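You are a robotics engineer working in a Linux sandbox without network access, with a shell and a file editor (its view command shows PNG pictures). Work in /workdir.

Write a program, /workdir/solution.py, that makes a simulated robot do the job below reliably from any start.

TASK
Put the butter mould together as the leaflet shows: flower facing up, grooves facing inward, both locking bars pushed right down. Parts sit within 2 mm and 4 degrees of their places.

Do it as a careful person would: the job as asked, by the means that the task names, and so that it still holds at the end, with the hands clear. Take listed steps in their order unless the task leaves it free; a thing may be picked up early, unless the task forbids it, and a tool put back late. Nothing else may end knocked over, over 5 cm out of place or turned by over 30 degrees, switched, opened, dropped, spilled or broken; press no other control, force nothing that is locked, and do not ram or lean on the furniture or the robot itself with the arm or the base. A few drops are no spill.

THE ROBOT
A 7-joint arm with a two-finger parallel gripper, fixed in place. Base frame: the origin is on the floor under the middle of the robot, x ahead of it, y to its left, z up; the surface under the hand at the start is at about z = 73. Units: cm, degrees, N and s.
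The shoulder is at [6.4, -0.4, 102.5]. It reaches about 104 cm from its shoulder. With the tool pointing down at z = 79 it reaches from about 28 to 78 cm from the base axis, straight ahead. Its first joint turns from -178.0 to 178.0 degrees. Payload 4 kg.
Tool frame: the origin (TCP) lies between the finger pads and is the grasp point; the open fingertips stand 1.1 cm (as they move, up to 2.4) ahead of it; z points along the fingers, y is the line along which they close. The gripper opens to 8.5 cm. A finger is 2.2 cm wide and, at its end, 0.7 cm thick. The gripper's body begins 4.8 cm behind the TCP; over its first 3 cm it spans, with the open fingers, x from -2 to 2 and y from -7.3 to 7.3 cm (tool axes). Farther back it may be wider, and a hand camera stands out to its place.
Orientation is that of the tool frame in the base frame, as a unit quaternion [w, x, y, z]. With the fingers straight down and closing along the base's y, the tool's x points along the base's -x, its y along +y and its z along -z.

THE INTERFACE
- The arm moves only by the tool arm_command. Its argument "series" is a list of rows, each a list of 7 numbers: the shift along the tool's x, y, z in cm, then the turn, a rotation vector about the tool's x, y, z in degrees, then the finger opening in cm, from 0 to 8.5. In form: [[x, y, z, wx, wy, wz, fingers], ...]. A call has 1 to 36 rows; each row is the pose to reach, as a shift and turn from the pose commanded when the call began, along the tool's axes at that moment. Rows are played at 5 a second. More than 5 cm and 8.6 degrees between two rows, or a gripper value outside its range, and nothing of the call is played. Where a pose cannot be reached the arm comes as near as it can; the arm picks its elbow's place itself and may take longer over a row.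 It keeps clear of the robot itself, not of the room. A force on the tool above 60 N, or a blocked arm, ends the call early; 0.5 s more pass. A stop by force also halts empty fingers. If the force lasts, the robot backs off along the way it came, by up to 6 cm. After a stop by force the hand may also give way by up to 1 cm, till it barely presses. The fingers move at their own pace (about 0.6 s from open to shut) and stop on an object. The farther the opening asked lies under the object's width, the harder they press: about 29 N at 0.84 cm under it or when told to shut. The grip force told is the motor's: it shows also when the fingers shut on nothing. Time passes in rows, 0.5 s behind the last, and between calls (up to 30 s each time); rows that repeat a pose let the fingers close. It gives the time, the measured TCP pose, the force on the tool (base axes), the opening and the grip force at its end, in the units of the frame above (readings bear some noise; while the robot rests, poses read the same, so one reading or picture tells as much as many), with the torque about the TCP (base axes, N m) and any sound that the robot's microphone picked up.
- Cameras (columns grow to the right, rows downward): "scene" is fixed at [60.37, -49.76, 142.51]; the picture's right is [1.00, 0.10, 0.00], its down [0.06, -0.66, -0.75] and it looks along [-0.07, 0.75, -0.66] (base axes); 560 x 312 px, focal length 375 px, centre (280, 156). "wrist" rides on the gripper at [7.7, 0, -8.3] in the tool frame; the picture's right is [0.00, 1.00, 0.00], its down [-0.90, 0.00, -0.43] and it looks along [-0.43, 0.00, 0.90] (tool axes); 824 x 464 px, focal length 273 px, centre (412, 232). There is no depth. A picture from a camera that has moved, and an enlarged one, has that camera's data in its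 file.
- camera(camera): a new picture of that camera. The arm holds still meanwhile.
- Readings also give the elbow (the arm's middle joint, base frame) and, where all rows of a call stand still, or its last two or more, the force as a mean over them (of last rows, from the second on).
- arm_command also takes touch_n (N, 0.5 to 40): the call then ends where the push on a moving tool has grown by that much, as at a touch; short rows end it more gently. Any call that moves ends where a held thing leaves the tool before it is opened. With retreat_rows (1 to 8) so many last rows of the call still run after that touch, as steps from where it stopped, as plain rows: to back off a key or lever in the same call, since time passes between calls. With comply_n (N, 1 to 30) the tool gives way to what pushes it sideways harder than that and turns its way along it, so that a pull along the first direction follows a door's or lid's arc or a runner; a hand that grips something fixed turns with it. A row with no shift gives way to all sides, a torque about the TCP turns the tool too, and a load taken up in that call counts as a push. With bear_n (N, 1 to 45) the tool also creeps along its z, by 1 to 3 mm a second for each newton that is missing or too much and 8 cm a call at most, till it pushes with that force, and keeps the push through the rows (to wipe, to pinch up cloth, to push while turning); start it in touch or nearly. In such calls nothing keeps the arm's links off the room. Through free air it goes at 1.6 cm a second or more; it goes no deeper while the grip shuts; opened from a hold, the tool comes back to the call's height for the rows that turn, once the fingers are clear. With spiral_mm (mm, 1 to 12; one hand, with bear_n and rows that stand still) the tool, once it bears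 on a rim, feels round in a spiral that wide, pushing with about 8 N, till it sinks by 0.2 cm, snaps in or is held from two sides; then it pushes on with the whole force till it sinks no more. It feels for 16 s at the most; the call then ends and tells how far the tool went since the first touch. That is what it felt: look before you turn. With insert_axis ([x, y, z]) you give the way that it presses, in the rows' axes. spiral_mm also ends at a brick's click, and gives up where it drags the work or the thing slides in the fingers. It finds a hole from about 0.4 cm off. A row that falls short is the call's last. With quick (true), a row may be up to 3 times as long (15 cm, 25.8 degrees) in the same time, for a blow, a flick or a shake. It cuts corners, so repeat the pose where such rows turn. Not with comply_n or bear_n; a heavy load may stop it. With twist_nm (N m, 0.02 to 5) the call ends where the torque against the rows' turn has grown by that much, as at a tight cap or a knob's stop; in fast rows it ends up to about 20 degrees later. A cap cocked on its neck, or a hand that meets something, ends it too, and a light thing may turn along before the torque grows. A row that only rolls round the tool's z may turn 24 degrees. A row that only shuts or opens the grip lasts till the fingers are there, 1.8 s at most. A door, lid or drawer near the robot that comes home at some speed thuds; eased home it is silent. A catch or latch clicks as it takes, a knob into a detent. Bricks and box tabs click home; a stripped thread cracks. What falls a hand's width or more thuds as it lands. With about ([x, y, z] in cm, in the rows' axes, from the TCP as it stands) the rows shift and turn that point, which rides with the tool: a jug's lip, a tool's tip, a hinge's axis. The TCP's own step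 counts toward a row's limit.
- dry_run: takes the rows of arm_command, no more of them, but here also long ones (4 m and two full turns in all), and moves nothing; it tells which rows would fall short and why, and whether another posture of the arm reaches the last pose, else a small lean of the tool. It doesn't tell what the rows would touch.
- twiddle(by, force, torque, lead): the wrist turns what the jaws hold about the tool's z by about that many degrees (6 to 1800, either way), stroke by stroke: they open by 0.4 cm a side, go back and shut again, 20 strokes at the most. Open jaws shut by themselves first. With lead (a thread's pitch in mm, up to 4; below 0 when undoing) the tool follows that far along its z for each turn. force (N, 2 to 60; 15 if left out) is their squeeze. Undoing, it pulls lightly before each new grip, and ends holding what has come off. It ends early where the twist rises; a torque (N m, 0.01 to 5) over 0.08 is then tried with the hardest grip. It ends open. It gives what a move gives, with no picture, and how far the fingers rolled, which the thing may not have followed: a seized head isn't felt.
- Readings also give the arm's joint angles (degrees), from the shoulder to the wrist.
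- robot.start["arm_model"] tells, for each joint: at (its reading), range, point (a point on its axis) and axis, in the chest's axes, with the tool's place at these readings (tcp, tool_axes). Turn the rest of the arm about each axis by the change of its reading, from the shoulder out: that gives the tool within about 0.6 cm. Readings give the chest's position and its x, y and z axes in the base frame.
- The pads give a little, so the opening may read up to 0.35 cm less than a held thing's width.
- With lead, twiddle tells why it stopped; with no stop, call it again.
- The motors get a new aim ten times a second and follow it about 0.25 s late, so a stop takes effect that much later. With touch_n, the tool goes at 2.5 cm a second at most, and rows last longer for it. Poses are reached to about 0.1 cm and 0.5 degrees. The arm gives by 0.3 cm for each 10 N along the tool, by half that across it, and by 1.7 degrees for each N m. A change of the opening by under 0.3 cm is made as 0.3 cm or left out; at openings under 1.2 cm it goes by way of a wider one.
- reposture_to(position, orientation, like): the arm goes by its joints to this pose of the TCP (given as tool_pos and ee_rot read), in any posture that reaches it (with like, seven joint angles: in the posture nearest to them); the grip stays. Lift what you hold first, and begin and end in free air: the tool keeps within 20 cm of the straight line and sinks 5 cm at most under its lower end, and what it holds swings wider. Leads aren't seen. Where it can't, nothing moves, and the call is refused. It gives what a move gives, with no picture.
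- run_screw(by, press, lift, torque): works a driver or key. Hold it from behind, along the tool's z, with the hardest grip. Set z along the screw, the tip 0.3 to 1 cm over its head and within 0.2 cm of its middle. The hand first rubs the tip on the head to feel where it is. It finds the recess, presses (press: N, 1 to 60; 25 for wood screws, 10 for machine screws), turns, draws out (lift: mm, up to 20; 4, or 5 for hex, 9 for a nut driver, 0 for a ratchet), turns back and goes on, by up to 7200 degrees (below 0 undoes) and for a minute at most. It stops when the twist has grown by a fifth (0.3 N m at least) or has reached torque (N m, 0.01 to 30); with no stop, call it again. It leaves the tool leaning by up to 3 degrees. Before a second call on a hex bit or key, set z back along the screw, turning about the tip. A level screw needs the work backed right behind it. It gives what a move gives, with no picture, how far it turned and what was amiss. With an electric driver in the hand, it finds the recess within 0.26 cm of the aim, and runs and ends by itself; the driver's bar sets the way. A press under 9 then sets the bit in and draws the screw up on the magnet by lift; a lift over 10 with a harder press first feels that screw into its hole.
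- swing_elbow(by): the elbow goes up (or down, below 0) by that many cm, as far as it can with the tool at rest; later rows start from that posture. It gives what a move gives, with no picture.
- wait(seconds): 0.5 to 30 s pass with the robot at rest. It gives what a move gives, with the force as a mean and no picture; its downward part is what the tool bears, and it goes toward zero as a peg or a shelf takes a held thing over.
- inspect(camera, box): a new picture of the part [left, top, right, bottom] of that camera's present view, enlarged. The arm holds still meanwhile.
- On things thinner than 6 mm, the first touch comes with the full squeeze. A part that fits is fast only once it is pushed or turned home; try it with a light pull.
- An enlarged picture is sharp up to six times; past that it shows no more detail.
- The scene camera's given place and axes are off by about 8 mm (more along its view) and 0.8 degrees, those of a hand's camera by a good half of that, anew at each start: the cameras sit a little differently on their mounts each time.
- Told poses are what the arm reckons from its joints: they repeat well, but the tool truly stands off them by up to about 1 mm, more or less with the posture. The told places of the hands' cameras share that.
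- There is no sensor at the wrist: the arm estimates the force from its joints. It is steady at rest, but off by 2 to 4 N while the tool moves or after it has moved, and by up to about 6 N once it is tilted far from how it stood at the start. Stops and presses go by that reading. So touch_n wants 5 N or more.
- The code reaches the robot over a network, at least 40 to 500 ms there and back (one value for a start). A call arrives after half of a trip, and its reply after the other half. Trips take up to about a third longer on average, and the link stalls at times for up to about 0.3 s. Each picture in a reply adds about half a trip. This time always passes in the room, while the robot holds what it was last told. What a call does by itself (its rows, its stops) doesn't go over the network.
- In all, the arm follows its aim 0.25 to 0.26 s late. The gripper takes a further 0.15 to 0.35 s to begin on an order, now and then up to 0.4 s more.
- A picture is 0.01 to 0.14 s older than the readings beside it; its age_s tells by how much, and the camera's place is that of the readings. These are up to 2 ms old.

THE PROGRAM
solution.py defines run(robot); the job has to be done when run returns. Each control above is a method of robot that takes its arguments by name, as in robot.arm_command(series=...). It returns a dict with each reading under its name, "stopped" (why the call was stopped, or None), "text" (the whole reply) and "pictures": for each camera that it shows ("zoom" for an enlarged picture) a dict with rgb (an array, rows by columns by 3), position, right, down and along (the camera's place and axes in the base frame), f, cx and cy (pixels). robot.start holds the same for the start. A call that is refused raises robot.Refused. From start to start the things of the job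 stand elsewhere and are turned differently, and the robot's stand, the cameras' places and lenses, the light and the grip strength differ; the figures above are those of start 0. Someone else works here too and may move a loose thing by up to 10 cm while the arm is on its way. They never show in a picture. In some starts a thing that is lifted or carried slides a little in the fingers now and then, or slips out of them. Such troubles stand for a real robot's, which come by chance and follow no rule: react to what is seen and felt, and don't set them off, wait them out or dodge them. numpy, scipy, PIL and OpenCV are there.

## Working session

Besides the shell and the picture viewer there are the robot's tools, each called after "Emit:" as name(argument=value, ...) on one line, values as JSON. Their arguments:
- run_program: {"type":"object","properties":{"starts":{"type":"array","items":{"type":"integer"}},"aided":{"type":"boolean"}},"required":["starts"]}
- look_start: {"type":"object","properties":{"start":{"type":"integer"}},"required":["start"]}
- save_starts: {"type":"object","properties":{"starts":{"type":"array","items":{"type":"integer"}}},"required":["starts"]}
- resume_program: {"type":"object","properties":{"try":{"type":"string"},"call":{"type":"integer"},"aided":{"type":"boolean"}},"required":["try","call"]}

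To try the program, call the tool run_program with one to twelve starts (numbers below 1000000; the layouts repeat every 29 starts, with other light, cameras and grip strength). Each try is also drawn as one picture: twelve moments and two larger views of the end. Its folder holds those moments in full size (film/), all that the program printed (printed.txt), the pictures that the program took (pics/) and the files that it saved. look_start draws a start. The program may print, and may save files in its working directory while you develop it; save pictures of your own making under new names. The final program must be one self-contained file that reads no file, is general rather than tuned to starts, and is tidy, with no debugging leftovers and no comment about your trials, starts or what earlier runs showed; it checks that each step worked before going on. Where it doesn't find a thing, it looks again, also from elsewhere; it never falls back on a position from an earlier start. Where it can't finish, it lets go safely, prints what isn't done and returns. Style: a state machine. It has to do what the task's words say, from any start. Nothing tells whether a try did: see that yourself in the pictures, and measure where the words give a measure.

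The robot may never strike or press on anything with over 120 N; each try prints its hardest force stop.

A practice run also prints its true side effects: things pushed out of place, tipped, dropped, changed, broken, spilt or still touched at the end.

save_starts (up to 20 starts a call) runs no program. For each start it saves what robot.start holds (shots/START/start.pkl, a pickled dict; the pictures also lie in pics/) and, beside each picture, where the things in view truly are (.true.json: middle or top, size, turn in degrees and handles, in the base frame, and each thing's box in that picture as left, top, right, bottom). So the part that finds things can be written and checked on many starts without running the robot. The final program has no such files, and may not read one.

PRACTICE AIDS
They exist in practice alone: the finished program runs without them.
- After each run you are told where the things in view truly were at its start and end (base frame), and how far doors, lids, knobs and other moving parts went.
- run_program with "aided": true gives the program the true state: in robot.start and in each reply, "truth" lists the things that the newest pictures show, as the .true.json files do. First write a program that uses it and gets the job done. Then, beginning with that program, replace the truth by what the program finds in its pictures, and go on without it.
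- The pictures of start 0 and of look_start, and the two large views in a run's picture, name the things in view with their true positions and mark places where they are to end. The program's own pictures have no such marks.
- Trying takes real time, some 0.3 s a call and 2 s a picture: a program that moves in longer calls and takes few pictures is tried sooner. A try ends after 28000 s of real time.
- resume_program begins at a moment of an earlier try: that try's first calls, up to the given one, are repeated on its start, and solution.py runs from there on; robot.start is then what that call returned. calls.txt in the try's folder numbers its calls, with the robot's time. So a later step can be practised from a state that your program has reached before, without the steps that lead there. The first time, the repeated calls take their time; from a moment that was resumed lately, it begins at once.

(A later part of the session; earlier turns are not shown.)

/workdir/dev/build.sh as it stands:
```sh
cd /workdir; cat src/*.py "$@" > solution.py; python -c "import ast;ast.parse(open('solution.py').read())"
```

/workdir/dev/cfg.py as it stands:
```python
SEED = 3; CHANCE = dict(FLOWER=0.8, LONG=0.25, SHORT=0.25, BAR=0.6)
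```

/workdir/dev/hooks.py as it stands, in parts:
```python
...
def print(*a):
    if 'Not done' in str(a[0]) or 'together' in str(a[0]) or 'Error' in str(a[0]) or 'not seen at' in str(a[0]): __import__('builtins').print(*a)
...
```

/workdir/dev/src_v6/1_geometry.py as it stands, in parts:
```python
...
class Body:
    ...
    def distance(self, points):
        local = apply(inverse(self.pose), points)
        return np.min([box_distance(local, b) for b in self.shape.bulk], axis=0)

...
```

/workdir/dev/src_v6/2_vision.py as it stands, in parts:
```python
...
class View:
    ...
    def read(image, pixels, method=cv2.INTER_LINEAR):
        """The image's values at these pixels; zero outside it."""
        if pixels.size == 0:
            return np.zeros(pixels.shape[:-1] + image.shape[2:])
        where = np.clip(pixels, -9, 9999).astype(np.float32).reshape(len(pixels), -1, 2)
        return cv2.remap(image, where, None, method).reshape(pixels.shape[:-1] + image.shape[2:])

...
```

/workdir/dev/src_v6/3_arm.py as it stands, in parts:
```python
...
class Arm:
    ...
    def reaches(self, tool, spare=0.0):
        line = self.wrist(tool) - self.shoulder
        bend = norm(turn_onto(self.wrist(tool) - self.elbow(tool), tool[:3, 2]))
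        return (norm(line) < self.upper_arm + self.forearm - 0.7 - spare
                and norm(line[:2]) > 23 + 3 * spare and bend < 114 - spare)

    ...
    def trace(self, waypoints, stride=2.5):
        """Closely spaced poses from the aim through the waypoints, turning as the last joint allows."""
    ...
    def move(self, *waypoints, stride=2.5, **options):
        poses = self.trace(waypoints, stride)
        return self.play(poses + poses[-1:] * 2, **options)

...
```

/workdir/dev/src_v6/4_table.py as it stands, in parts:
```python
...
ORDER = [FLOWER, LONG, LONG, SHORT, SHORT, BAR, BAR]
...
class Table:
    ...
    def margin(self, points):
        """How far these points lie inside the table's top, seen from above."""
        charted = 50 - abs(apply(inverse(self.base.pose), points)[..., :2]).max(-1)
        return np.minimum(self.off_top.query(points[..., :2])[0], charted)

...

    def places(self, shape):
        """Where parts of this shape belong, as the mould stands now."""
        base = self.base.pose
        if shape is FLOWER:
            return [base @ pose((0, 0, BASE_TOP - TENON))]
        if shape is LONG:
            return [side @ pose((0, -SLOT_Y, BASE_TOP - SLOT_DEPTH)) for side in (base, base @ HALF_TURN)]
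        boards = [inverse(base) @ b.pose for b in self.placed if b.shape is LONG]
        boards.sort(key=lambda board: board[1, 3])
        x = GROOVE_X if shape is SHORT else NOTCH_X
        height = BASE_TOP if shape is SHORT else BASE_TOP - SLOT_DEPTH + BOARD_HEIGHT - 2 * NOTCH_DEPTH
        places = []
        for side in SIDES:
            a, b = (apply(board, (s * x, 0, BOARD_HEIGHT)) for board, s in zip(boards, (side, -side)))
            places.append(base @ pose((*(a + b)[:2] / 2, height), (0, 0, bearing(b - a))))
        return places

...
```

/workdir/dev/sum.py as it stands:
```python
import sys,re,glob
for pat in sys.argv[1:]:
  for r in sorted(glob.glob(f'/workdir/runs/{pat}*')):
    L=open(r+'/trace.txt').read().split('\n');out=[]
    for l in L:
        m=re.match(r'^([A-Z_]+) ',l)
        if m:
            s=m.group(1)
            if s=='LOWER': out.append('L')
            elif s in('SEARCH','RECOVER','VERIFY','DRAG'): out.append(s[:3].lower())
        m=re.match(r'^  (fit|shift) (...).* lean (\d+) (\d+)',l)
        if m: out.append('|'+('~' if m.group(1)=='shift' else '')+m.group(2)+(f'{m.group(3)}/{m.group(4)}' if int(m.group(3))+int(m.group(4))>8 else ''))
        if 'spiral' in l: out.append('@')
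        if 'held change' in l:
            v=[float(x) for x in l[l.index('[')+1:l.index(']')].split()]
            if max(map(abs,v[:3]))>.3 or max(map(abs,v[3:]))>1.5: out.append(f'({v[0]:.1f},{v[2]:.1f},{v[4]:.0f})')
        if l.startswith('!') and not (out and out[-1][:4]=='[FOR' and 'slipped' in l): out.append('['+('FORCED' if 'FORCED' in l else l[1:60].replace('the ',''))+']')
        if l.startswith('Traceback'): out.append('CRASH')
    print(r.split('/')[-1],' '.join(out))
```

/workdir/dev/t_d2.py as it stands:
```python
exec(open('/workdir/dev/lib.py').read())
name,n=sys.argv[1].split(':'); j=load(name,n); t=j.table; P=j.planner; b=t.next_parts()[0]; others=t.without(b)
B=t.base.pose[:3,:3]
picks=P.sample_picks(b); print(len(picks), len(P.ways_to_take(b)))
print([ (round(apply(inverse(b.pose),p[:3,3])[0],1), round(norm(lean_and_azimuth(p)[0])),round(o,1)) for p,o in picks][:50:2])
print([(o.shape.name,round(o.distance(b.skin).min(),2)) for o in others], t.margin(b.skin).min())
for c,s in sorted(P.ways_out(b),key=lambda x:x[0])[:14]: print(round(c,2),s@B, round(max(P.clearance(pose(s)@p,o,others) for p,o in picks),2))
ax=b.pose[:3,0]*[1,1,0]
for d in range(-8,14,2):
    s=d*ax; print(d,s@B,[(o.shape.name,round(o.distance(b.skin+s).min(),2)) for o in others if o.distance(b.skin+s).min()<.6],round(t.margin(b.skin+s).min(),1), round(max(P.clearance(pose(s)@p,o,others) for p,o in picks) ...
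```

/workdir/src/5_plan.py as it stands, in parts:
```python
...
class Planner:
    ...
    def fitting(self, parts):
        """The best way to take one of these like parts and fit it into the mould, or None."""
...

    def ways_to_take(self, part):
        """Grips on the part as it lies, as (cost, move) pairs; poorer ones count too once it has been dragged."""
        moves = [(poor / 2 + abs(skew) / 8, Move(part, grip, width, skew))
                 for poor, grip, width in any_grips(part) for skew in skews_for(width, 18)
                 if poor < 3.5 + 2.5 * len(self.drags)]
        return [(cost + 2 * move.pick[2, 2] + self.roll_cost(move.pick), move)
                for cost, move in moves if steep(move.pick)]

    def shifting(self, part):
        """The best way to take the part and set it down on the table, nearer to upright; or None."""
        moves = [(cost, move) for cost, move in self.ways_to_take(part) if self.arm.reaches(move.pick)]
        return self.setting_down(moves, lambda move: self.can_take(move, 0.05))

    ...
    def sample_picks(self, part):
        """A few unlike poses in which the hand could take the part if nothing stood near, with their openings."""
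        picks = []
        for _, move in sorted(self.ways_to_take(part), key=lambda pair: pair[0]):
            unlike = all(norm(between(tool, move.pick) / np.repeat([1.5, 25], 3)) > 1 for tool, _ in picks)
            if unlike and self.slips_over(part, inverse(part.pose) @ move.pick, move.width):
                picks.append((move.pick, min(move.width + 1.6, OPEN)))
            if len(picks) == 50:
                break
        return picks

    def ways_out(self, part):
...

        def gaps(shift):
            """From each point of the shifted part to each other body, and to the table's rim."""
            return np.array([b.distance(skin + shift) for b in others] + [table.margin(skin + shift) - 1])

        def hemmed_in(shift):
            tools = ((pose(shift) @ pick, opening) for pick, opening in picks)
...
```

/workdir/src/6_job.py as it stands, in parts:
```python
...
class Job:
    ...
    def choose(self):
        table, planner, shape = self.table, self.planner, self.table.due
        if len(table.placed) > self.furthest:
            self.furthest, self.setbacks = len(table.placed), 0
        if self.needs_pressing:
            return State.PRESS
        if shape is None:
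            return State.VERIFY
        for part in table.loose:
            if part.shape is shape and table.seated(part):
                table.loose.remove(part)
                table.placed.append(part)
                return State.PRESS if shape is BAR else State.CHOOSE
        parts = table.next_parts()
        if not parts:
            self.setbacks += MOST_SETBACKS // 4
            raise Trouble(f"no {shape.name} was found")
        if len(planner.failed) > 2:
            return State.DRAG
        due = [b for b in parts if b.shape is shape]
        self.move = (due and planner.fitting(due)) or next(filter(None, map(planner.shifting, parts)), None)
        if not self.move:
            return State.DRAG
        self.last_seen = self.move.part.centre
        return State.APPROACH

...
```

```bash
cd /workdir && export OMP_NUM_THREADS=1 OPENBLAS_NUM_THREADS=1; python - <<'E'
def sub(p,a,b,n=1):
    s=open(p).read(); assert s.count(a)==n,(p,a,s.count(a))
    open(p,'w').write(s.replace(a,b))
pl='/workdir/src/5_plan.py'
sub(pl,'''    def ways_to_take(self, part):
        """Grips on the part as it lies, as (cost, move) pairs; poorer ones count too once it has been dragged."""''','''    def ways_to_take(self, part, drags):
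        """Grips on the part as it lies, as (cost, move) pairs; the more drags it has needed, the poorer they may be."""''')
sub(pl,"3.5 + 2.5 * len(self.drags)]","3.5 + 2.5 * drags]")
sub(pl,"""        moves = [(cost, move) for cost, move in self.ways_to_take(part) if self.arm.reaches(move.pick)]
""","""        moves = [pair for pair in self.ways_to_take(part, len(self.drags)) if self.arm.reaches(pair[1].pick)]
""")
sub(pl,"sorted(self.ways_to_take(part), key","sorted(self.ways_to_take(part, len(self.drags) + 1), key")
sub(pl,'''
        def gaps(shift):
            """From each point of the shifted part to each other body, and to the table's rim."""
            return np.array([b.distance(skin + shift) for b in others] + [table.margin(skin + shift) - 1])
''','''        core = part.centre + 0.6 * (skin - part.centre)

        def gaps(shift):
            """From each point of the shifted part to each other body, and from its core to the table's rim."""
            return np.array([b.distance(skin + shift) for b in others] + [table.margin(core + shift) - 1.5])
''')
E
sed -i 's/P.ways_to_take(b)/P.ways_to_take(b,1)/' dev/t_d2.py; python dev/t_x.py 026_start105:045_choose 023_start4:076_choose; ls shots | tr '\n' ' '
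```

```text
026_start105:045_choose drag[ 0.26 -2.99  0.  ] > shift30/60 w7.2 p6.0 > fit58/32 w1.4 p0.8 6
023_start4:076_choose drag[13.95 -1.22  0.02] > drag[-2.9  -0.78 -0.  ] > drag[2.99 0.26 0.  ] > drag[-1.64  1.15 -0.  ] > drag[ 2.99 -0.26  0.  ] > drag[ 0.26 -0.97  0.  ] > drag[-2.99 -0.26 -0.  ] 12
0 1 10 11 12 13 14 15 16 17 18 19 2 20 21 22 23 24 25 26 27 28 29 3 30 31 4 5 6 7 8 9 
```

```bash
cd /workdir && export OMP_NUM_THREADS=1 OPENBLAS_NUM_THREADS=1; ls dev/w*.pkl | tr '\n' ' '; (timeout 560 python dev/t_fall.py 500 0 3 8 14 18 19 22 25 > dev/fall_new.txt 2>&1); wc -l dev/fall_new.txt; grep -E "drag|STUCK|LOOP|Error" dev/fall_new.txt | cut -c1-200
```

```text
dev/w0.pkl dev/w1.pkl dev/w10.pkl dev/w11.pkl dev/w12.pkl dev/w13.pkl dev/w14.pkl dev/w15.pkl dev/w16.pkl dev/w17.pkl dev/w18.pkl dev/w19.pkl dev/w2.pkl dev/w20.pkl dev/w21.pkl dev/w22.pkl dev/w23.pkl dev/w24.pkl dev/w25.pkl dev/w26.pkl dev/w27.pkl dev/w28.pkl dev/w3.pkl dev/w4.pkl dev/w5.pkl dev/w6.pkl dev/w7.pkl dev/w8.pkl dev/w9.pkl 56 dev/fall_new.txt
0 end [  5. -10.   0.] up[ 0. -1.  0.] drag1 > drag1 > drag1 > drag1 > drag1 > drag1 > drag1 > LOOP 49s
8 end [-15. -11.   0.] up[ 0. -1.  0.] drag3 > shift30/60 p2.1 > fit0/0 p0.5 13s
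14 loc [-17.   6.   1.] up[0. 1. 0.] drag4 > shift30/60 p3.5 > fit58/32 p1.4 8s
22 loc [-16. -11.   1.] up[ 0. -1.  0.] drag3 > shift60/30 p1.4 > fit58/32 p1.4 9s
```

```bash
cd /workdir && export OMP_NUM_THREADS=1 OPENBLAS_NUM_THREADS=1; python - <<'E'
def sub(p,a,b,n=1):
    s=open(p).read(); assert s.count(a)==n,(p,a,s.count(a))
    open(p,'w').write(s.replace(a,b))
g,v,a,t,pl,j=[f'/workdir/src/{n}.py' for n in('1_geometry','2_vision','3_arm','4_table','5_plan','6_job')]
sub(t,'''    def places(self, shape):''','''    def crowding(self, part):
        """The loose parts that stand close to this one, the nearest first."""
        gaps = {b: b.distance(part.skin).min() for b in self.loose if b.shape in ORDER and b is not part}
        return sorted((b for b in gaps if gaps[b] < 2), key=gaps.get)

    def places(self, shape):''')
sub(j,'''        due = [b for b in parts if b.shape is shape]
        self.move = (due and planner.fitting(due)) or next(filter(None, map(planner.shifting, parts)), None)
''','''        due = [b for b in parts if b.shape is shape]
        if planner.drags:
            parts += table.crowding(parts[0])  # where dragging has not freed a part, its neighbours make room
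        self.move = (due and planner.fitting(due)) or next(filter(None, map(planner.shifting, parts)), None)
''')
f='/workdir/dev/t_fall.py'
sub(f,'''            if mv:
''','''            nb=None
            if not mv and j.planner.drags: nb=next(filter(None,map(j.planner.shifting,t.crowding(b))),None)
            if nb: o.append('away-'+nb.part.shape.name[:3]); nb.part.pose=nb.goal; j.planner.drags=[]
            elif mv:
                j.planner.drags=[]
''')
E
(timeout 570 python dev/t_fall.py 500 0 1 2 4 5 6 7 9 10 11 12 13 > dev/fall_new.txt 2>&1); wc -l dev/fall_new.txt; grep -E "drag|STUCK|LOOP|Error" dev/fall_new.txt | cut -c1-200
```

```text
80 dev/fall_new.txt
0 end [  5. -10.   0.] up[ 0. -1.  0.] drag1 > away-loc > shift60/30 p2.3 > fit58/32 p0.7 21s
11 end [-16.   3.   0.] up[0. 1. 0.] drag3 > shift45/45 p2.6 > fit0/0 p0.5 13s
```

```bash
cd /workdir && echo "SEED = 11; CHANCE = dict(FLOWER=0.3, LONG=0.55, SHORT=0.45, BAR=0.25)" > dev/cfg.py && bash dev/build.sh dev/hooks.py dev/x_drop.py dev/cfg.py && rm -rf dev/src_v7 && cp -r src dev/src_v7
```

```text
(no output)
```

Emit:
run_program(starts=[59,61,63,65,67,69,71,76,78,85], aided=true)

```text
start 59: the program ran to its end; ended at 345 s after 163 calls; force stops 0; side effects: none; picture: runs/027_start59/film.png
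truly, at the start (base frame, cm): carved flower block middle [65.6, 6.4, 74.1], turned -21.0 degrees; long grooved board middle [30.4, 52.6, 77.4], turned -126.0 degrees; short end board middle [61.9, 25.9, 76.9], turned -53.0 degrees; dark locking bar middle [36.7, 31.9, 74.5], turned 101.0 degrees; long grooved board middle [35.2, 49.1, 77.4], turned 54.0 degrees; short end board middle [65.5, 21.2, 76.9], turned -53.0 degrees; dark locking bar middle [52.3, 22.4, 74.5], turned 80.0 degrees; slotted side rest middle [32.8, 50.9, 74.2], turned -36.0 degrees; leaflet middle [64.7, 50.2, 86.3], turned -46.0 degrees; slotted end rest middle [63.7, 23.6, 74.2], turned -53.0 degrees
truly, at the end (base frame, cm): carved flower block middle [50.5, 35.0, 75.7], turned -45.0 degrees; long grooved board middle [53.0, 37.5, 77.8], turned 135.0 degrees; short end board middle [46.7, 39.0, 78.3], turned -45.0 degrees; dark locking bar middle [45.3, 40.3, 80.9], turned 135.0 degrees; long grooved board middle [48.1, 32.6, 77.8], turned -45.0 degrees; short end board middle [54.4, 31.2, 78.3], turned -45.0 degrees; dark locking bar middle [55.8, 29.8, 80.9], turned -45.0 degrees; leaflet middle [64.7, 50.2, 86.3], turned -46.0 degrees; slotted end rest middle [63.7, 23.7, 74.2], turned -54.0 degrees; slotted side rest middle [32.7, 50.9, 74.2], turned -37.0 degrees
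The butter mould is put together.

start 61: the program ran to its end; ended at 458 s after 228 calls; force stops 0; side effects: none; picture: runs/027_start61/film.png
truly, at the start (base frame, cm): carved flower block middle [62.9, 6.7, 74.1], turned -18.0 degrees; long grooved board middle [28.1, 50.1, 77.4], turned -127.0 degrees; short end board middle [68.3, 18.8, 76.9], turned -51.0 degrees; dark locking bar middle [36.7, 40.0, 74.5], turned 116.0 degrees; long grooved board middle [33.0, 46.6, 77.4], turned 53.0 degrees; short end board middle [72.1, 14.2, 76.9], turned -51.0 degrees; dark locking bar middle [51.0, 19.5, 74.5], turned -116.0 degrees; slotted end rest middle [70.2, 16.5, 74.2], turned -51.0 degrees; gold cone disc middle [73.4, -5.5, 76.0], turned -45.0 degrees; silver cone disc middle [79.5, 0.7, 76.0], turned -45.0 degrees
truly, at the end (base frame, cm): carved flower block middle [50.6, 35.0, 75.7], turned -45.0 degrees; long grooved board middle [53.0, 37.5, 77.8], turned 135.0 degrees; short end board middle [46.7, 38.9, 78.3], turned -45.0 degrees; dark locking bar middle [45.3, 40.3, 80.9], turned 135.0 degrees; long grooved board middle [48.1, 32.6, 77.8], turned -45.0 degrees; short end board middle [54.5, 31.2, 78.3], turned -45.0 degrees; dark locking bar middle [55.8, 29.8, 80.9], turned -45.0 degrees; leaflet middle [66.1, 47.1, 86.3], turned -49.0 degrees; slotted side rest middle [30.6, 48.4, 74.2], turned -37.0 degrees; slotted end rest middle [70.3, 16.5, 74.2], turned -51.0 degrees
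The butter mould is put together.

start 63: the program ran to its end; ended at 460 s after 218 calls; force stops 0; side effects: none; picture: runs/027_start63/film.png
truly, at the start (base frame, cm): carved flower block middle [63.4, 10.8, 74.1], turned 96.0 degrees; long grooved board middle [27.6, 49.6, 77.4], turned -125.0 degrees; short end board middle [64.5, 26.6, 76.9], turned -58.0 degrees; dark locking bar middle [24.2, 36.3, 74.5], turned 38.0 degrees; long grooved board middle [32.5, 46.2, 77.4], turned 55.0 degrees; short end board middle [67.7, 21.5, 76.9], turned -58.0 degrees; dark locking bar middle [36.8, 30.0, 74.5], turned 26.0 degrees; slotted end rest middle [66.1, 24.0, 74.2], turned -58.0 degrees
truly, at the end (base frame, cm): carved flower block middle [50.6, 35.0, 75.7], turned -45.0 degrees; long grooved board middle [53.0, 37.5, 77.8], turned 135.0 degrees; short end board middle [46.7, 38.9, 78.3], turned -45.0 degrees; dark locking bar middle [45.3, 40.2, 80.9], turned -45.0 degrees; long grooved board middle [48.1, 32.5, 77.8], turned -45.0 degrees; short end board middle [54.5, 31.1, 78.3], turned -45.0 degrees; dark locking bar middle [55.8, 29.7, 80.9], turned -45.0 degrees; leaflet middle [60.7, 53.5, 86.3], turned -49.0 degrees; slotted end rest middle [66.1, 24.0, 74.2], turned -58.0 degrees; slotted side rest middle [30.2, 47.8, 74.2], turned -35.0 degrees
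The butter mould is put together.

start 65: the program ran to its end; ended at 596 s after 260 calls; force stops 0; side effects: none; picture: runs/027_start65/film.png
truly, at the start (base frame, cm): carved flower block middle [70.1, 10.7, 74.1], turned -59.0 degrees; long grooved board middle [40.2, 54.1, 77.4], turned -141.0 degrees; short end board middle [78.9, 22.5, 76.9], turned -54.0 degrees; dark locking bar middle [43.5, 27.2, 74.5], turned -95.0 degrees; long grooved board middle [44.0, 49.4, 77.4], turned 39.0 degrees; short end board middle [82.4, 17.6, 76.9], turned -54.0 degrees; dark locking bar middle [55.5, 21.5, 74.5], turned -124.0 degrees
truly, at the end (base frame, cm): carved flower block middle [57.6, 35.0, 75.7], turned -45.0 degrees; long grooved board middle [60.1, 37.5, 77.8], turned 135.0 degrees; short end board middle [53.8, 38.9, 78.3], turned -45.0 degrees; dark locking bar middle [52.4, 40.2, 80.9], turned -45.0 degrees; long grooved board middle [55.2, 32.5, 77.8], turned -45.0 degrees; short end board middle [61.5, 31.2, 78.3], turned -45.0 degrees; dark locking bar middle [62.9, 29.8, 80.9], turned -45.0 degrees; leaflet middle [74.5, 49.3, 86.3], turned -44.0 degrees; slotted side rest middle [42.1, 51.6, 74.2], turned -51.0 degrees; slotted end rest middle [80.7, 20.1, 74.2], turned -55.0 degrees
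The butter mould is put together.

start 67: the program ran to its end; ended at 357 s after 158 calls; force stops 0; side effects: none; picture: runs/027_start67/film.png
truly, at the start (base frame, cm): carved flower block middle [71.5, 9.5, 74.1], turned -73.0 degrees; long grooved board middle [40.2, 43.5, 77.4], turned -156.0 degrees; short end board middle [80.9, 18.2, 76.9], turned -74.0 degrees; dark locking bar middle [53.2, 25.9, 74.5], turned -167.0 degrees; long grooved board middle [42.6, 38.0, 77.4], turned 24.0 degrees; short end board middle [82.6, 12.5, 76.9], turned -74.0 degrees; dark locking bar middle [71.7, 22.5, 74.5], turned 141.0 degrees; slotted side rest middle [41.4, 40.7, 74.2], turned -66.0 degrees
truly, at the end (base frame, cm): carved flower block middle [61.2, 31.4, 75.7], turned -45.0 degrees; long grooved board middle [63.6, 34.0, 77.8], turned 135.0 degrees; short end board middle [57.3, 35.4, 78.3], turned -45.0 degrees; dark locking bar middle [66.4, 26.2, 80.9], turned -45.0 degrees; long grooved board middle [58.7, 29.0, 77.8], turned -45.0 degrees; short end board middle [65.0, 27.6, 78.3], turned -45.0 degrees; dark locking bar middle [55.9, 36.7, 80.9], turned 135.0 degrees; leaflet middle [81.2, 39.7, 86.3], turned -44.0 degrees; slotted side rest middle [41.4, 40.7, 74.2], turned -66.0 degrees; slotted end rest middle [81.7, 15.3, 74.2], turned -73.0 degrees
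The butter mould is put together.

start 69: the program ran to its end; ended at 465 s after 200 calls; force stops 0; side effects: none; picture: runs/027_start69/film.png
truly, at the start (base frame, cm): carved flower block middle [72.0, 10.0, 74.1], turned -5.0 degrees; long grooved board middle [36.3, 52.0, 77.4], turned -127.0 degrees; short end board middle [70.9, 28.2, 76.9], turned -53.0 degrees; dark locking bar middle [47.2, 36.3, 74.5], turned 162.0 degrees; long grooved board middle [41.0, 48.4, 77.4], turned 53.0 degrees; short end board middle [74.6, 23.4, 76.9], turned -53.0 degrees; dark locking bar middle [54.5, 27.8, 74.5], turned 5.0 degrees; slotted side rest middle [38.7, 50.2, 74.2], turned -37.0 degrees
truly, at the end (base frame, cm): carved flower block middle [57.6, 42.0, 75.7], turned -45.0 degrees; long grooved board middle [60.1, 44.5, 77.8], turned 135.0 degrees; short end board middle [53.8, 45.9, 78.3], turned -45.0 degrees; dark locking bar middle [52.5, 47.3, 80.9], turned 135.0 degrees; long grooved board middle [55.2, 39.6, 77.8], turned -45.0 degrees; short end board middle [61.5, 38.2, 78.3], turned -45.0 degrees; dark locking bar middle [62.9, 36.8, 80.9], turned -45.0 degrees; leaflet middle [78.1, 46.8, 86.3], turned -54.0 degrees; slotted side rest middle [38.7, 50.2, 74.2], turned -37.0 degrees; slotted end rest middle [72.6, 26.0, 74.2], turned -53.0 degrees
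The butter mould is put together.

start 71: the program ran to its end; ended at 473 s after 219 calls; force stops 0; side effects: none; picture: runs/027_start71/film.png
truly, at the start (base frame, cm): carved flower block middle [84.4, 5.6, 74.1], turned -59.0 degrees; long grooved board middle [36.6, 44.0, 77.4], turned -125.0 degrees; short end board middle [72.7, 16.7, 76.9], turned -41.0 degrees; dark locking bar middle [44.0, 29.3, 74.5], turned -155.0 degrees; long grooved board middle [41.5, 40.6, 77.4], turned 55.0 degrees; short end board middle [77.3, 12.7, 76.9], turned -41.0 degrees; dark locking bar middle [59.1, 14.7, 74.5], turned -21.0 degrees; slotted side rest middle [39.1, 42.3, 74.2], turned -35.0 degrees
truly, at the end (base frame, cm): carved flower block middle [61.1, 31.5, 75.7], turned -45.0 degrees; long grooved board middle [63.6, 34.0, 77.8], turned 135.0 degrees; short end board middle [51.7, 50.6, 73.7], turned -35.0 degrees; dark locking bar middle [66.4, 26.2, 80.9], turned 135.0 degrees; long grooved board middle [58.7, 29.0, 77.8], turned -45.0 degrees; short end board middle [65.0, 27.6, 78.3], turned -45.0 degrees; dark locking bar middle [55.9, 36.7, 80.9], turned -45.0 degrees; leaflet middle [75.5, 43.0, 86.3], turned -35.0 degrees; slotted side rest middle [39.1, 42.3, 74.2], turned -35.0 degrees; slotted end rest middle [75.0, 14.7, 74.2], turned -41.0 degrees
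The butter mould is put together.

start 76: the program ran to its end; ended at 609 s after 262 calls; force stops 0; side effects: none; picture: runs/027_start76/film.png
truly, at the start (base frame, cm): carved flower block middle [67.8, 9.8, 74.1], turned 0.0 degrees; long grooved board middle [33.1, 47.5, 77.4], turned -126.0 degrees; short end board middle [70.7, 22.9, 76.9], turned -18.0 degrees; dark locking bar middle [43.8, 28.8, 74.5], turned -120.0 degrees; long grooved board middle [37.9, 44.0, 77.4], turned 54.0 degrees; short end board middle [76.4, 21.1, 76.9], turned -18.0 degrees; dark locking bar middle [52.8, 20.6, 74.5], turned -6.0 degrees; slotted end rest middle [73.6, 22.0, 74.2], turned -18.0 degrees; slotted side rest middle [35.5, 45.8, 74.2], turned -36.0 degrees
truly, at the end (base frame, cm): carved flower block middle [57.6, 35.0, 75.7], turned -45.0 degrees; long grooved board middle [60.1, 37.5, 77.8], turned 135.0 degrees; short end board middle [53.8, 38.9, 78.3], turned -45.0 degrees; dark locking bar middle [52.4, 40.2, 80.9], turned -45.0 degrees; long grooved board middle [55.1, 32.6, 77.8], turned -45.0 degrees; short end board middle [61.5, 31.2, 78.3], turned -45.0 degrees; dark locking bar middle [62.9, 29.8, 80.9], turned -45.0 degrees; leaflet middle [74.7, 46.5, 86.3], turned -44.0 degrees; slotted end rest middle [73.5, 22.0, 74.2], turned -18.0 degrees; slotted side rest middle [35.5, 45.8, 74.2], turned -37.0 degrees
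The butter mould is put together.

start 78: the program ran to its end; ended at 351 s after 169 calls; force stops 0; side effects: none; picture: runs/027_start78/film.png
truly, at the start (base frame, cm): carved flower block middle [53.0, 18.5, 74.1], turned 97.0 degrees; long grooved board middle [72.1, -30.3, 77.4], turned 14.0 degrees; short end board middle [69.9, 13.2, 76.9], turned 87.0 degrees; dark locking bar middle [82.3, -10.8, 74.5], turned -172.0 degrees; long grooved board middle [70.6, -24.5, 77.4], turned -166.0 degrees; short end board middle [70.3, 19.2, 76.9], turned 87.0 degrees; dark locking bar middle [73.9, 6.5, 74.5], turned -94.0 degrees; leaflet middle [50.3, -12.4, 86.3], turned 89.0 degrees; slotted side rest middle [71.3, -27.4, 74.2], turned 104.0 degrees; slotted end rest middle [70.1, 16.2, 74.2], turned 87.0 degrees
truly, at the end (base frame, cm): carved flower block middle [69.5, -9.0, 75.7], turned -90.0 degrees; long grooved board middle [66.0, -9.0, 77.8], turned -90.0 degrees; short end board middle [69.6, -3.5, 78.3], turned 90.0 degrees; dark locking bar middle [69.5, -16.4, 80.9], turned -90.0 degrees; long grooved board middle [73.0, -9.0, 77.8], turned 90.0 degrees; short end board middle [69.6, -14.5, 78.3], turned 90.0 degrees; dark locking bar middle [69.5, -1.6, 80.9], turned -90.0 degrees; leaflet middle [50.3, -12.4, 86.3], turned 89.0 degrees; slotted side rest middle [71.3, -27.4, 74.2], turned 104.0 degrees; slotted end rest middle [70.0, 16.1, 74.2], turned 87.0 degrees
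The butter mould is put together.

start 85: the program ran to its end; ended at 416 s after 197 calls; force stops 0; side effects: none; picture: runs/027_start85/film.png
truly, at the start (base frame, cm): carved flower block middle [75.6, 6.5, 74.1], turned -26.0 degrees; long grooved board middle [40.6, 42.0, 77.4], turned -131.0 degrees; short end board middle [77.1, 17.5, 76.9], turned -18.0 degrees; dark locking bar middle [63.3, 14.1, 74.5], turned 84.0 degrees; long grooved board middle [45.1, 38.1, 77.4], turned 49.0 degrees; short end board middle [82.7, 15.7, 76.9], turned -18.0 degrees; dark locking bar middle [57.0, 10.1, 74.5], turned 35.0 degrees; slotted end rest middle [79.9, 16.6, 74.2], turned -18.0 degrees; gold cone disc middle [87.5, -12.6, 76.0], turned -45.0 degrees
truly, at the end (base frame, cm): carved flower block middle [64.7, 28.0, 75.7], turned -45.0 degrees; long grooved board middle [67.1, 30.4, 77.8], turned 135.0 degrees; short end board middle [60.9, 31.9, 78.3], turned -45.0 degrees; dark locking bar middle [59.4, 33.2, 80.9], turned 135.0 degrees; long grooved board middle [62.2, 25.5, 77.8], turned -45.0 degrees; short end board middle [68.5, 24.1, 78.3], turned -45.0 degrees; dark locking bar middle [69.9, 22.8, 80.9], turned 135.0 degrees; leaflet middle [78.3, 44.9, 86.3], turned -45.0 degrees; slotted end rest middle [79.8, 16.6, 74.2], turned -18.0 degrees; slotted side rest middle [42.5, 40.3, 74.2], turned -41.0 degrees
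The butter mould is put together.
```

```bash
cd /workdir && bash dev/build.sh; python dev/sum.py 027; grep -E "found|  fit|  shift|^!|^DRAG|sits|^PRESS|^SEARCH|^CHECK|^VERIFY" runs/027_start71/trace.txt | tail -n +10 | sed 's/  */ /g' | cut -c1-150
```

```text
027_start59 |flo L |lon L |lon (-0.1,-0.5,0) L |end L |end L |loc L |loc24/24 (-0.1,-0.1,4) L ver
027_start61 |flo L |lon L |lon L |end [FORCED] rec sea |~end34/15 L sea |lon L |lon L |end L |end L |loc L |loc L ver
027_start63 |flo (0.0,-0.4,-0) L |lon L |lon [FORCED] rec sea |lon (-0.1,-0.3,0) L |end L |end [FORCED] rec sea |~end61/30 (0.0,0.0,0) (-0.0,-0.0,-0) (0.0,0.0,0) (0.0,-0.2,0) [end board sits badly in fingers] rec sea |end L |loc (-0.0,-0.4,1) L |loc L ver
027_start65 |flo [FORCED] rec sea |lon [FORCED] rec sea |lon L |lon L |end8/8 [FORCED] rec sea |~end40/15 L sea |lon L |lon L |end L |end16/16 [FORCED] rec sea |end46/0 L |loc L |loc L ver
027_start67 |flo L |lon L |lon L |end8/8 L |end16/16 (0.1,-0.3,-2) L |loc L |loc L ver
027_start69 |flo L @ |lon [FORCED] rec sea |~lon45/45 L sea |lon58/32 L |lon L |end L |end L |loc L |loc L ver
027_start71 |flo33/32 L |lon L |lon [FORCED] rec sea |~lon27/60 L sea |lon58/32 (-1.1,-0.1,-5) (0.5,-0.4,-7) (-0.1,0.2,2) (0.1,0.0,-3) (-0.1,-0.2,2) [long board does not come to rest over its goal] rec sea |end [FORCED] rec sea |end L |loc L |loc L ver
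027_start76 |flo [FORCED] rec sea |~flo60/30 L sea |flo58/32 L |lon L |lon L |end L |end8/8 L |loc [FORCED] rec sea dra sea dra sea |~loc45/45 L sea |loc58/32 L |loc L ver
027_start78 |flo L |lon L |lon8/8 [FORCED] (-0.0,-1.6,-0) L |end L |end L |loc L |loc10/8 L ver
027_start85 |flo (-0.0,-0.5,-0) L |lon [FORCED] rec sea |lon L |lon [FORCED] rec sea |lon L |end8/8 L |end32/32 L |loc L |loc L ver
 fit flower block lean 33 32 w 5.5 open 7.5 goal [ 0. 0. 1.6 0. -0. 180. ] rolls -76 -91
CHECK flower block
 sits flower block [ 0.03 0.02 0.01 0.73 -0.23 -0. ] sup 0.93
 fit long board lean 1 0 w 1.4 open 3.4 goal [ -0. 3.5 1.2 0. -0. 180. ] rolls 0 -75
CHECK long board
 sits long board [ 0.03 -0.02 -0.01 0.03 0.04 0.01] sup 0.99
 fit long board lean 0 0 w 1.4 open 3.4 goal [-0. -3.5 1.2 0. 0. 0. ] rolls 6 -74
!FORCED at row 17 of 21
!the part slipped out of the fingers
SEARCH long board
 found long board [55.45 24.44 75.24] yaw -22 up [ 0.08 -0.98 0.18] sup 0.98
 found locking bar [43.6 29.17 74.47] yaw 109 up [-0. 0.02 1. ] sup 0.99
 found locking bar [58.71 12.72 74.53] yaw 67 up [ 0. -0.02 1. ] sup 0.98
 shift long board lean 27 60 w 7.2 open 8.5 goal [ 33.47 -12.93 9.02 -11.87 -89.5 -11.81] rolls -32 46
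SEARCH long board
 fit long board lean 58 32 w 1.4 open 3.4 goal [-0. -3.5 1.2 0. 0. 0. ] rolls -87 -59
!the long board does not come to rest over its goal
SEARCH long board
 found long board [58.71 29.04 77.76] yaw -45 up [-0. -0. 1.] sup 0.96
 fit end board lean 0 0 w 1.0 open 3.0 goal [-5.46 0.04 2.2 -0. -0. 90.54] rolls 35 11
!FORCED at row 9 of 14
!the part slipped out of the fingers
SEARCH end board
 found end board [57.3 35.34 78.33] yaw -134 up [0. 0. 1.] sup 0.73
 fit end board lean 0 0 w 1.0 open 3.0 goal [ 5.46 0.02 2.2 -0. 0. 90.65] rolls 39 21
CHECK end board
 sits end board [-0.03 -0.04 0.03 -0.12 0.25 0.41] sup 0.99
 fit locking bar lean 1 0 w 1.2 open 3.2 goal [-7.4 0. 6.4 -0. -0. 90.54] rolls 53 9
PRESS locking bar
CHECK locking bar
 sits locking bar [-0.03 0.08 -0. 1.43 -0.01 0.15] sup 0.93
 fit locking bar lean 1 0 w 1.2 open 3.2 goal [ 7.41 -0. 6.4 -0. -0. 90.59] rolls 71 22
PRESS locking bar
CHECK locking bar
 sits locking bar [ 0. 0.06 -0. 1.31 0.03 -0.29] sup 0.93
VERIFY locking bar
 sits flower block [ 0.02 0. 0.11 0.09 -0.03 0.07] sup 0.97
 sits long board [ 0.05 -0.01 0.01 0.01 0.02 -0.07] sup 0.96
 sits long board [-0.03 0.01 -0. -0.35 0.07 -0.01] sup 0.97
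 sits end board [ 0.07 0.06 -0.14 -0.05 0. 0.15] sup 0.58
 sits end board [-0.04 -0.02 0.02 -0.14 -0.01 -0.1 ] sup 0.99
 sits locking bar [ 0.03 0.01 -0. 0.18 0.07 0.17] sup 0.98
 sits locking bar [ 0. -0.03 -0.01 -0.55 0.04 -0.15] sup 0.98
```

View /workdir/runs/027_start71/film.png

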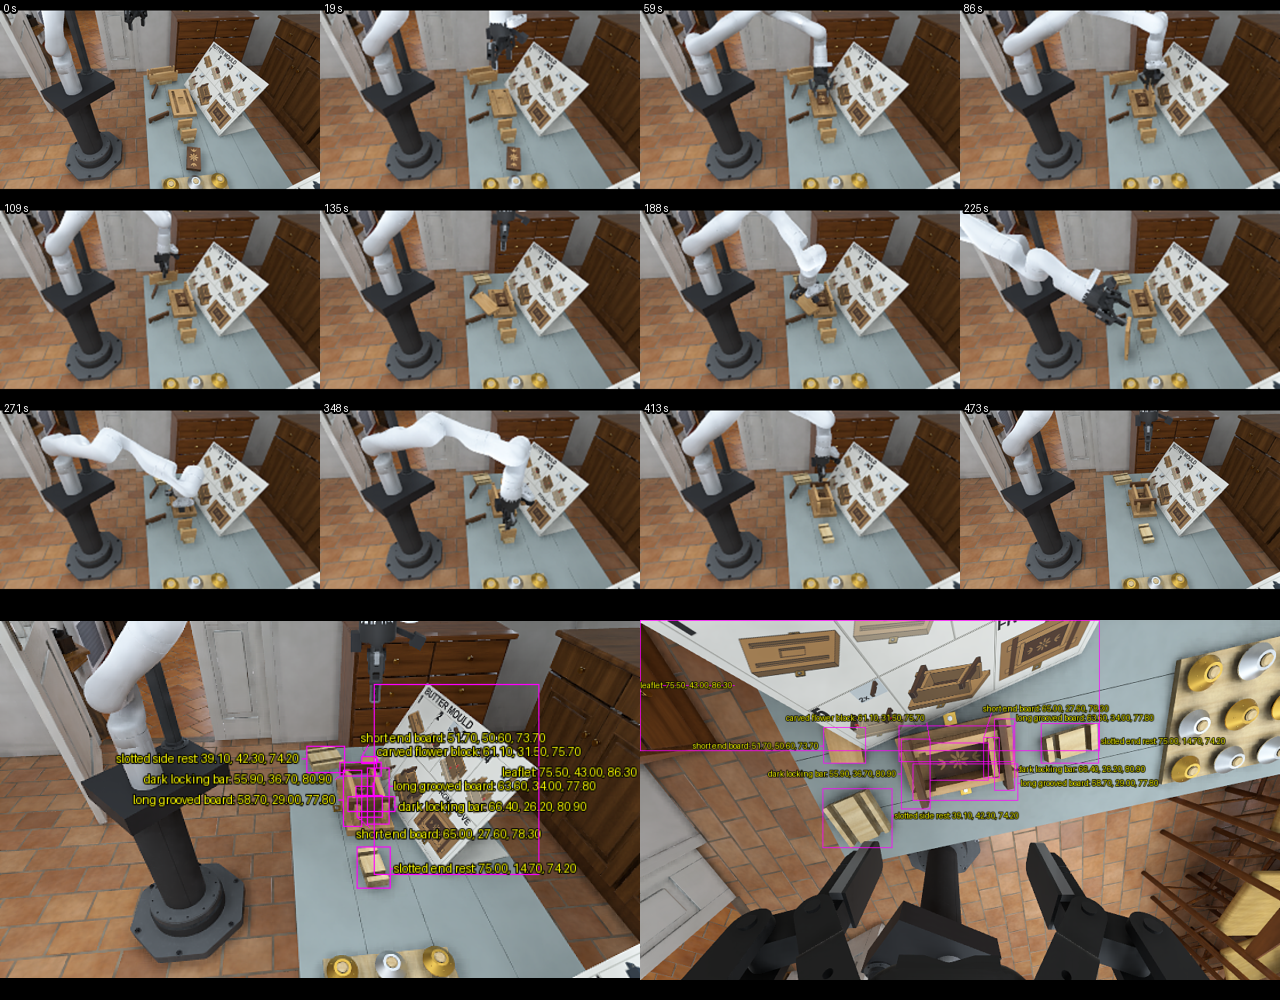

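```bash
cd /workdir && export OMP_NUM_THREADS=1 OPENBLAS_NUM_THREADS=1; python - <<'E'
import glob,re,collections,numpy as np
S=collections.defaultdict(list)
for r in sorted(glob.glob('/workdir/runs/02[1-7]*/trace.txt')):
    st=''
    for l in open(r):
        m=re.match(r'^([A-Z]+) ',l)
        if m: st=m.group(1)
        m=re.match(r'^  (sits|found) (\w+).* sup ([\d.]+)',l)
        if m: S[st,m.group(2)].append((float(m.group(3)),r.split('/')[-2]))
for k,v in sorted(S.items()):
    v.sort(); print(k,len(v),'median',v[len(v)//2][0],' '.join(f'{a}:{b[:3]}/{b[9:]}' for a,b in v[:5]))
E
ls runs/027_start71 | grep -E "search|verify" | tr '\n' ' '; cat dev/t_all.py | head -30
```

```text
('CHECK', 'end') 87 median 0.99 0.87:027/67 0.87:027/67 0.9:027/63 0.92:022/38 0.92:024/4
('CHECK', 'flower') 43 median 0.98 0.92:022/32 0.92:023/25 0.93:027/71 0.94:023/1 0.95:022/42
('CHECK', 'locking') 88 median 0.95 0.88:022/42 0.9:023/22 0.91:022/41 0.91:022/49 0.91:027/59
('CHECK', 'long') 93 median 0.97 0.94:022/34 0.94:022/39 0.94:027/67 0.94:027/69 0.95:021/55
('SEARCH', 'end') 11 median 0.96 0.73:027/71 0.91:023/22 0.92:023/22 0.96:024/4 0.96:027/65
('SEARCH', 'flower') 17 median 0.98 0.94:023/18 0.95:023/15 0.96:023/11 0.96:023/22 0.96:026/103
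('SEARCH', 'locking') 19 median 0.99 0.95:023/18 0.95:023/22 0.96:023/20 0.97:023/15 0.98:022/56
('SEARCH', 'long') 28 median 0.99 0.95:023/4 0.96:023/22 0.96:027/65 0.96:027/71 0.97:022/56
('SEARCH', 'rest') 1 median 0.87 0.87:024/4
('VERIFY', 'end') 88 median 0.99 0.58:027/71 0.92:022/32 0.92:026/106 0.93:022/53 0.94:022/35
('VERIFY', 'flower') 44 median 0.99 0.91:022/36 0.93:022/56 0.94:022/38 0.95:022/49 0.96:022/42
('VERIFY', 'locking') 88 median 0.98 0.96:021/55 0.96:022/36 0.96:022/49 0.96:023/18 0.97:022/32
('VERIFY', 'long') 88 median 0.98 0.95:022/36 0.95:023/18 0.96:021/43 0.96:022/32 0.96:022/32
s056_search.pkl s092_search.pkl s126_search.pkl s142_search.pkl s211_verify.pkl exec(open('/workdir/dev/lib.py').read())
# replays the first look of every recorded search, with the model's other loose parts as they were; compares with the truth
KEY={'carved':FLOWER,'long':LONG,'short':SHORT,'dark':BAR}
def truth_of(j,P):
    th={}
    for m in P:
        for x in pickle.load(open(f'{j.robot.run}/v{m:03d}.pkl','rb'))['truth'] or []:
            if x['name'].split()[0] in KEY: th[(x['name'],tuple(x['centre']))]=x
    return [(KEY[x['name'].split()[0]],np.array(x['centre']),x) for x in th.values()]
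def cases(pats):
    for pat in pats:
        if ':' in pat:
            name,i=pat.split(':'); yield name,int(i); continue
        for run in sorted(glob.glob(f'/workdir/runs/{pat}*')):
            last=None
            for i,n in enumerate(calls(run,'search')):
                P=pics_after(run,n,4)
                if len(P)<4: continue
                j=load(os.path.basename(run),P[0]); key=sorted(tuple(c) for _,c,_ in truth_of(j,P))
                if key!=last: yield os.path.basename(run),i
                last=key
def one(name,i,show=None):
    run='/workdir/runs/'+name
    n=calls(run,'search')[i]; P=pics_after(run,n,4)
    j=load(name,P[0]); t=j.table; T=truth_of(j,P)
    V=[t.meter(view_at(j,m)) for m in P]
    before=set(t.loose+t.placed); t0=time.time()
    t.revise(V,j.last_seen,SEARCH_REACH)
    out=[]
    for b in t.loose:
```

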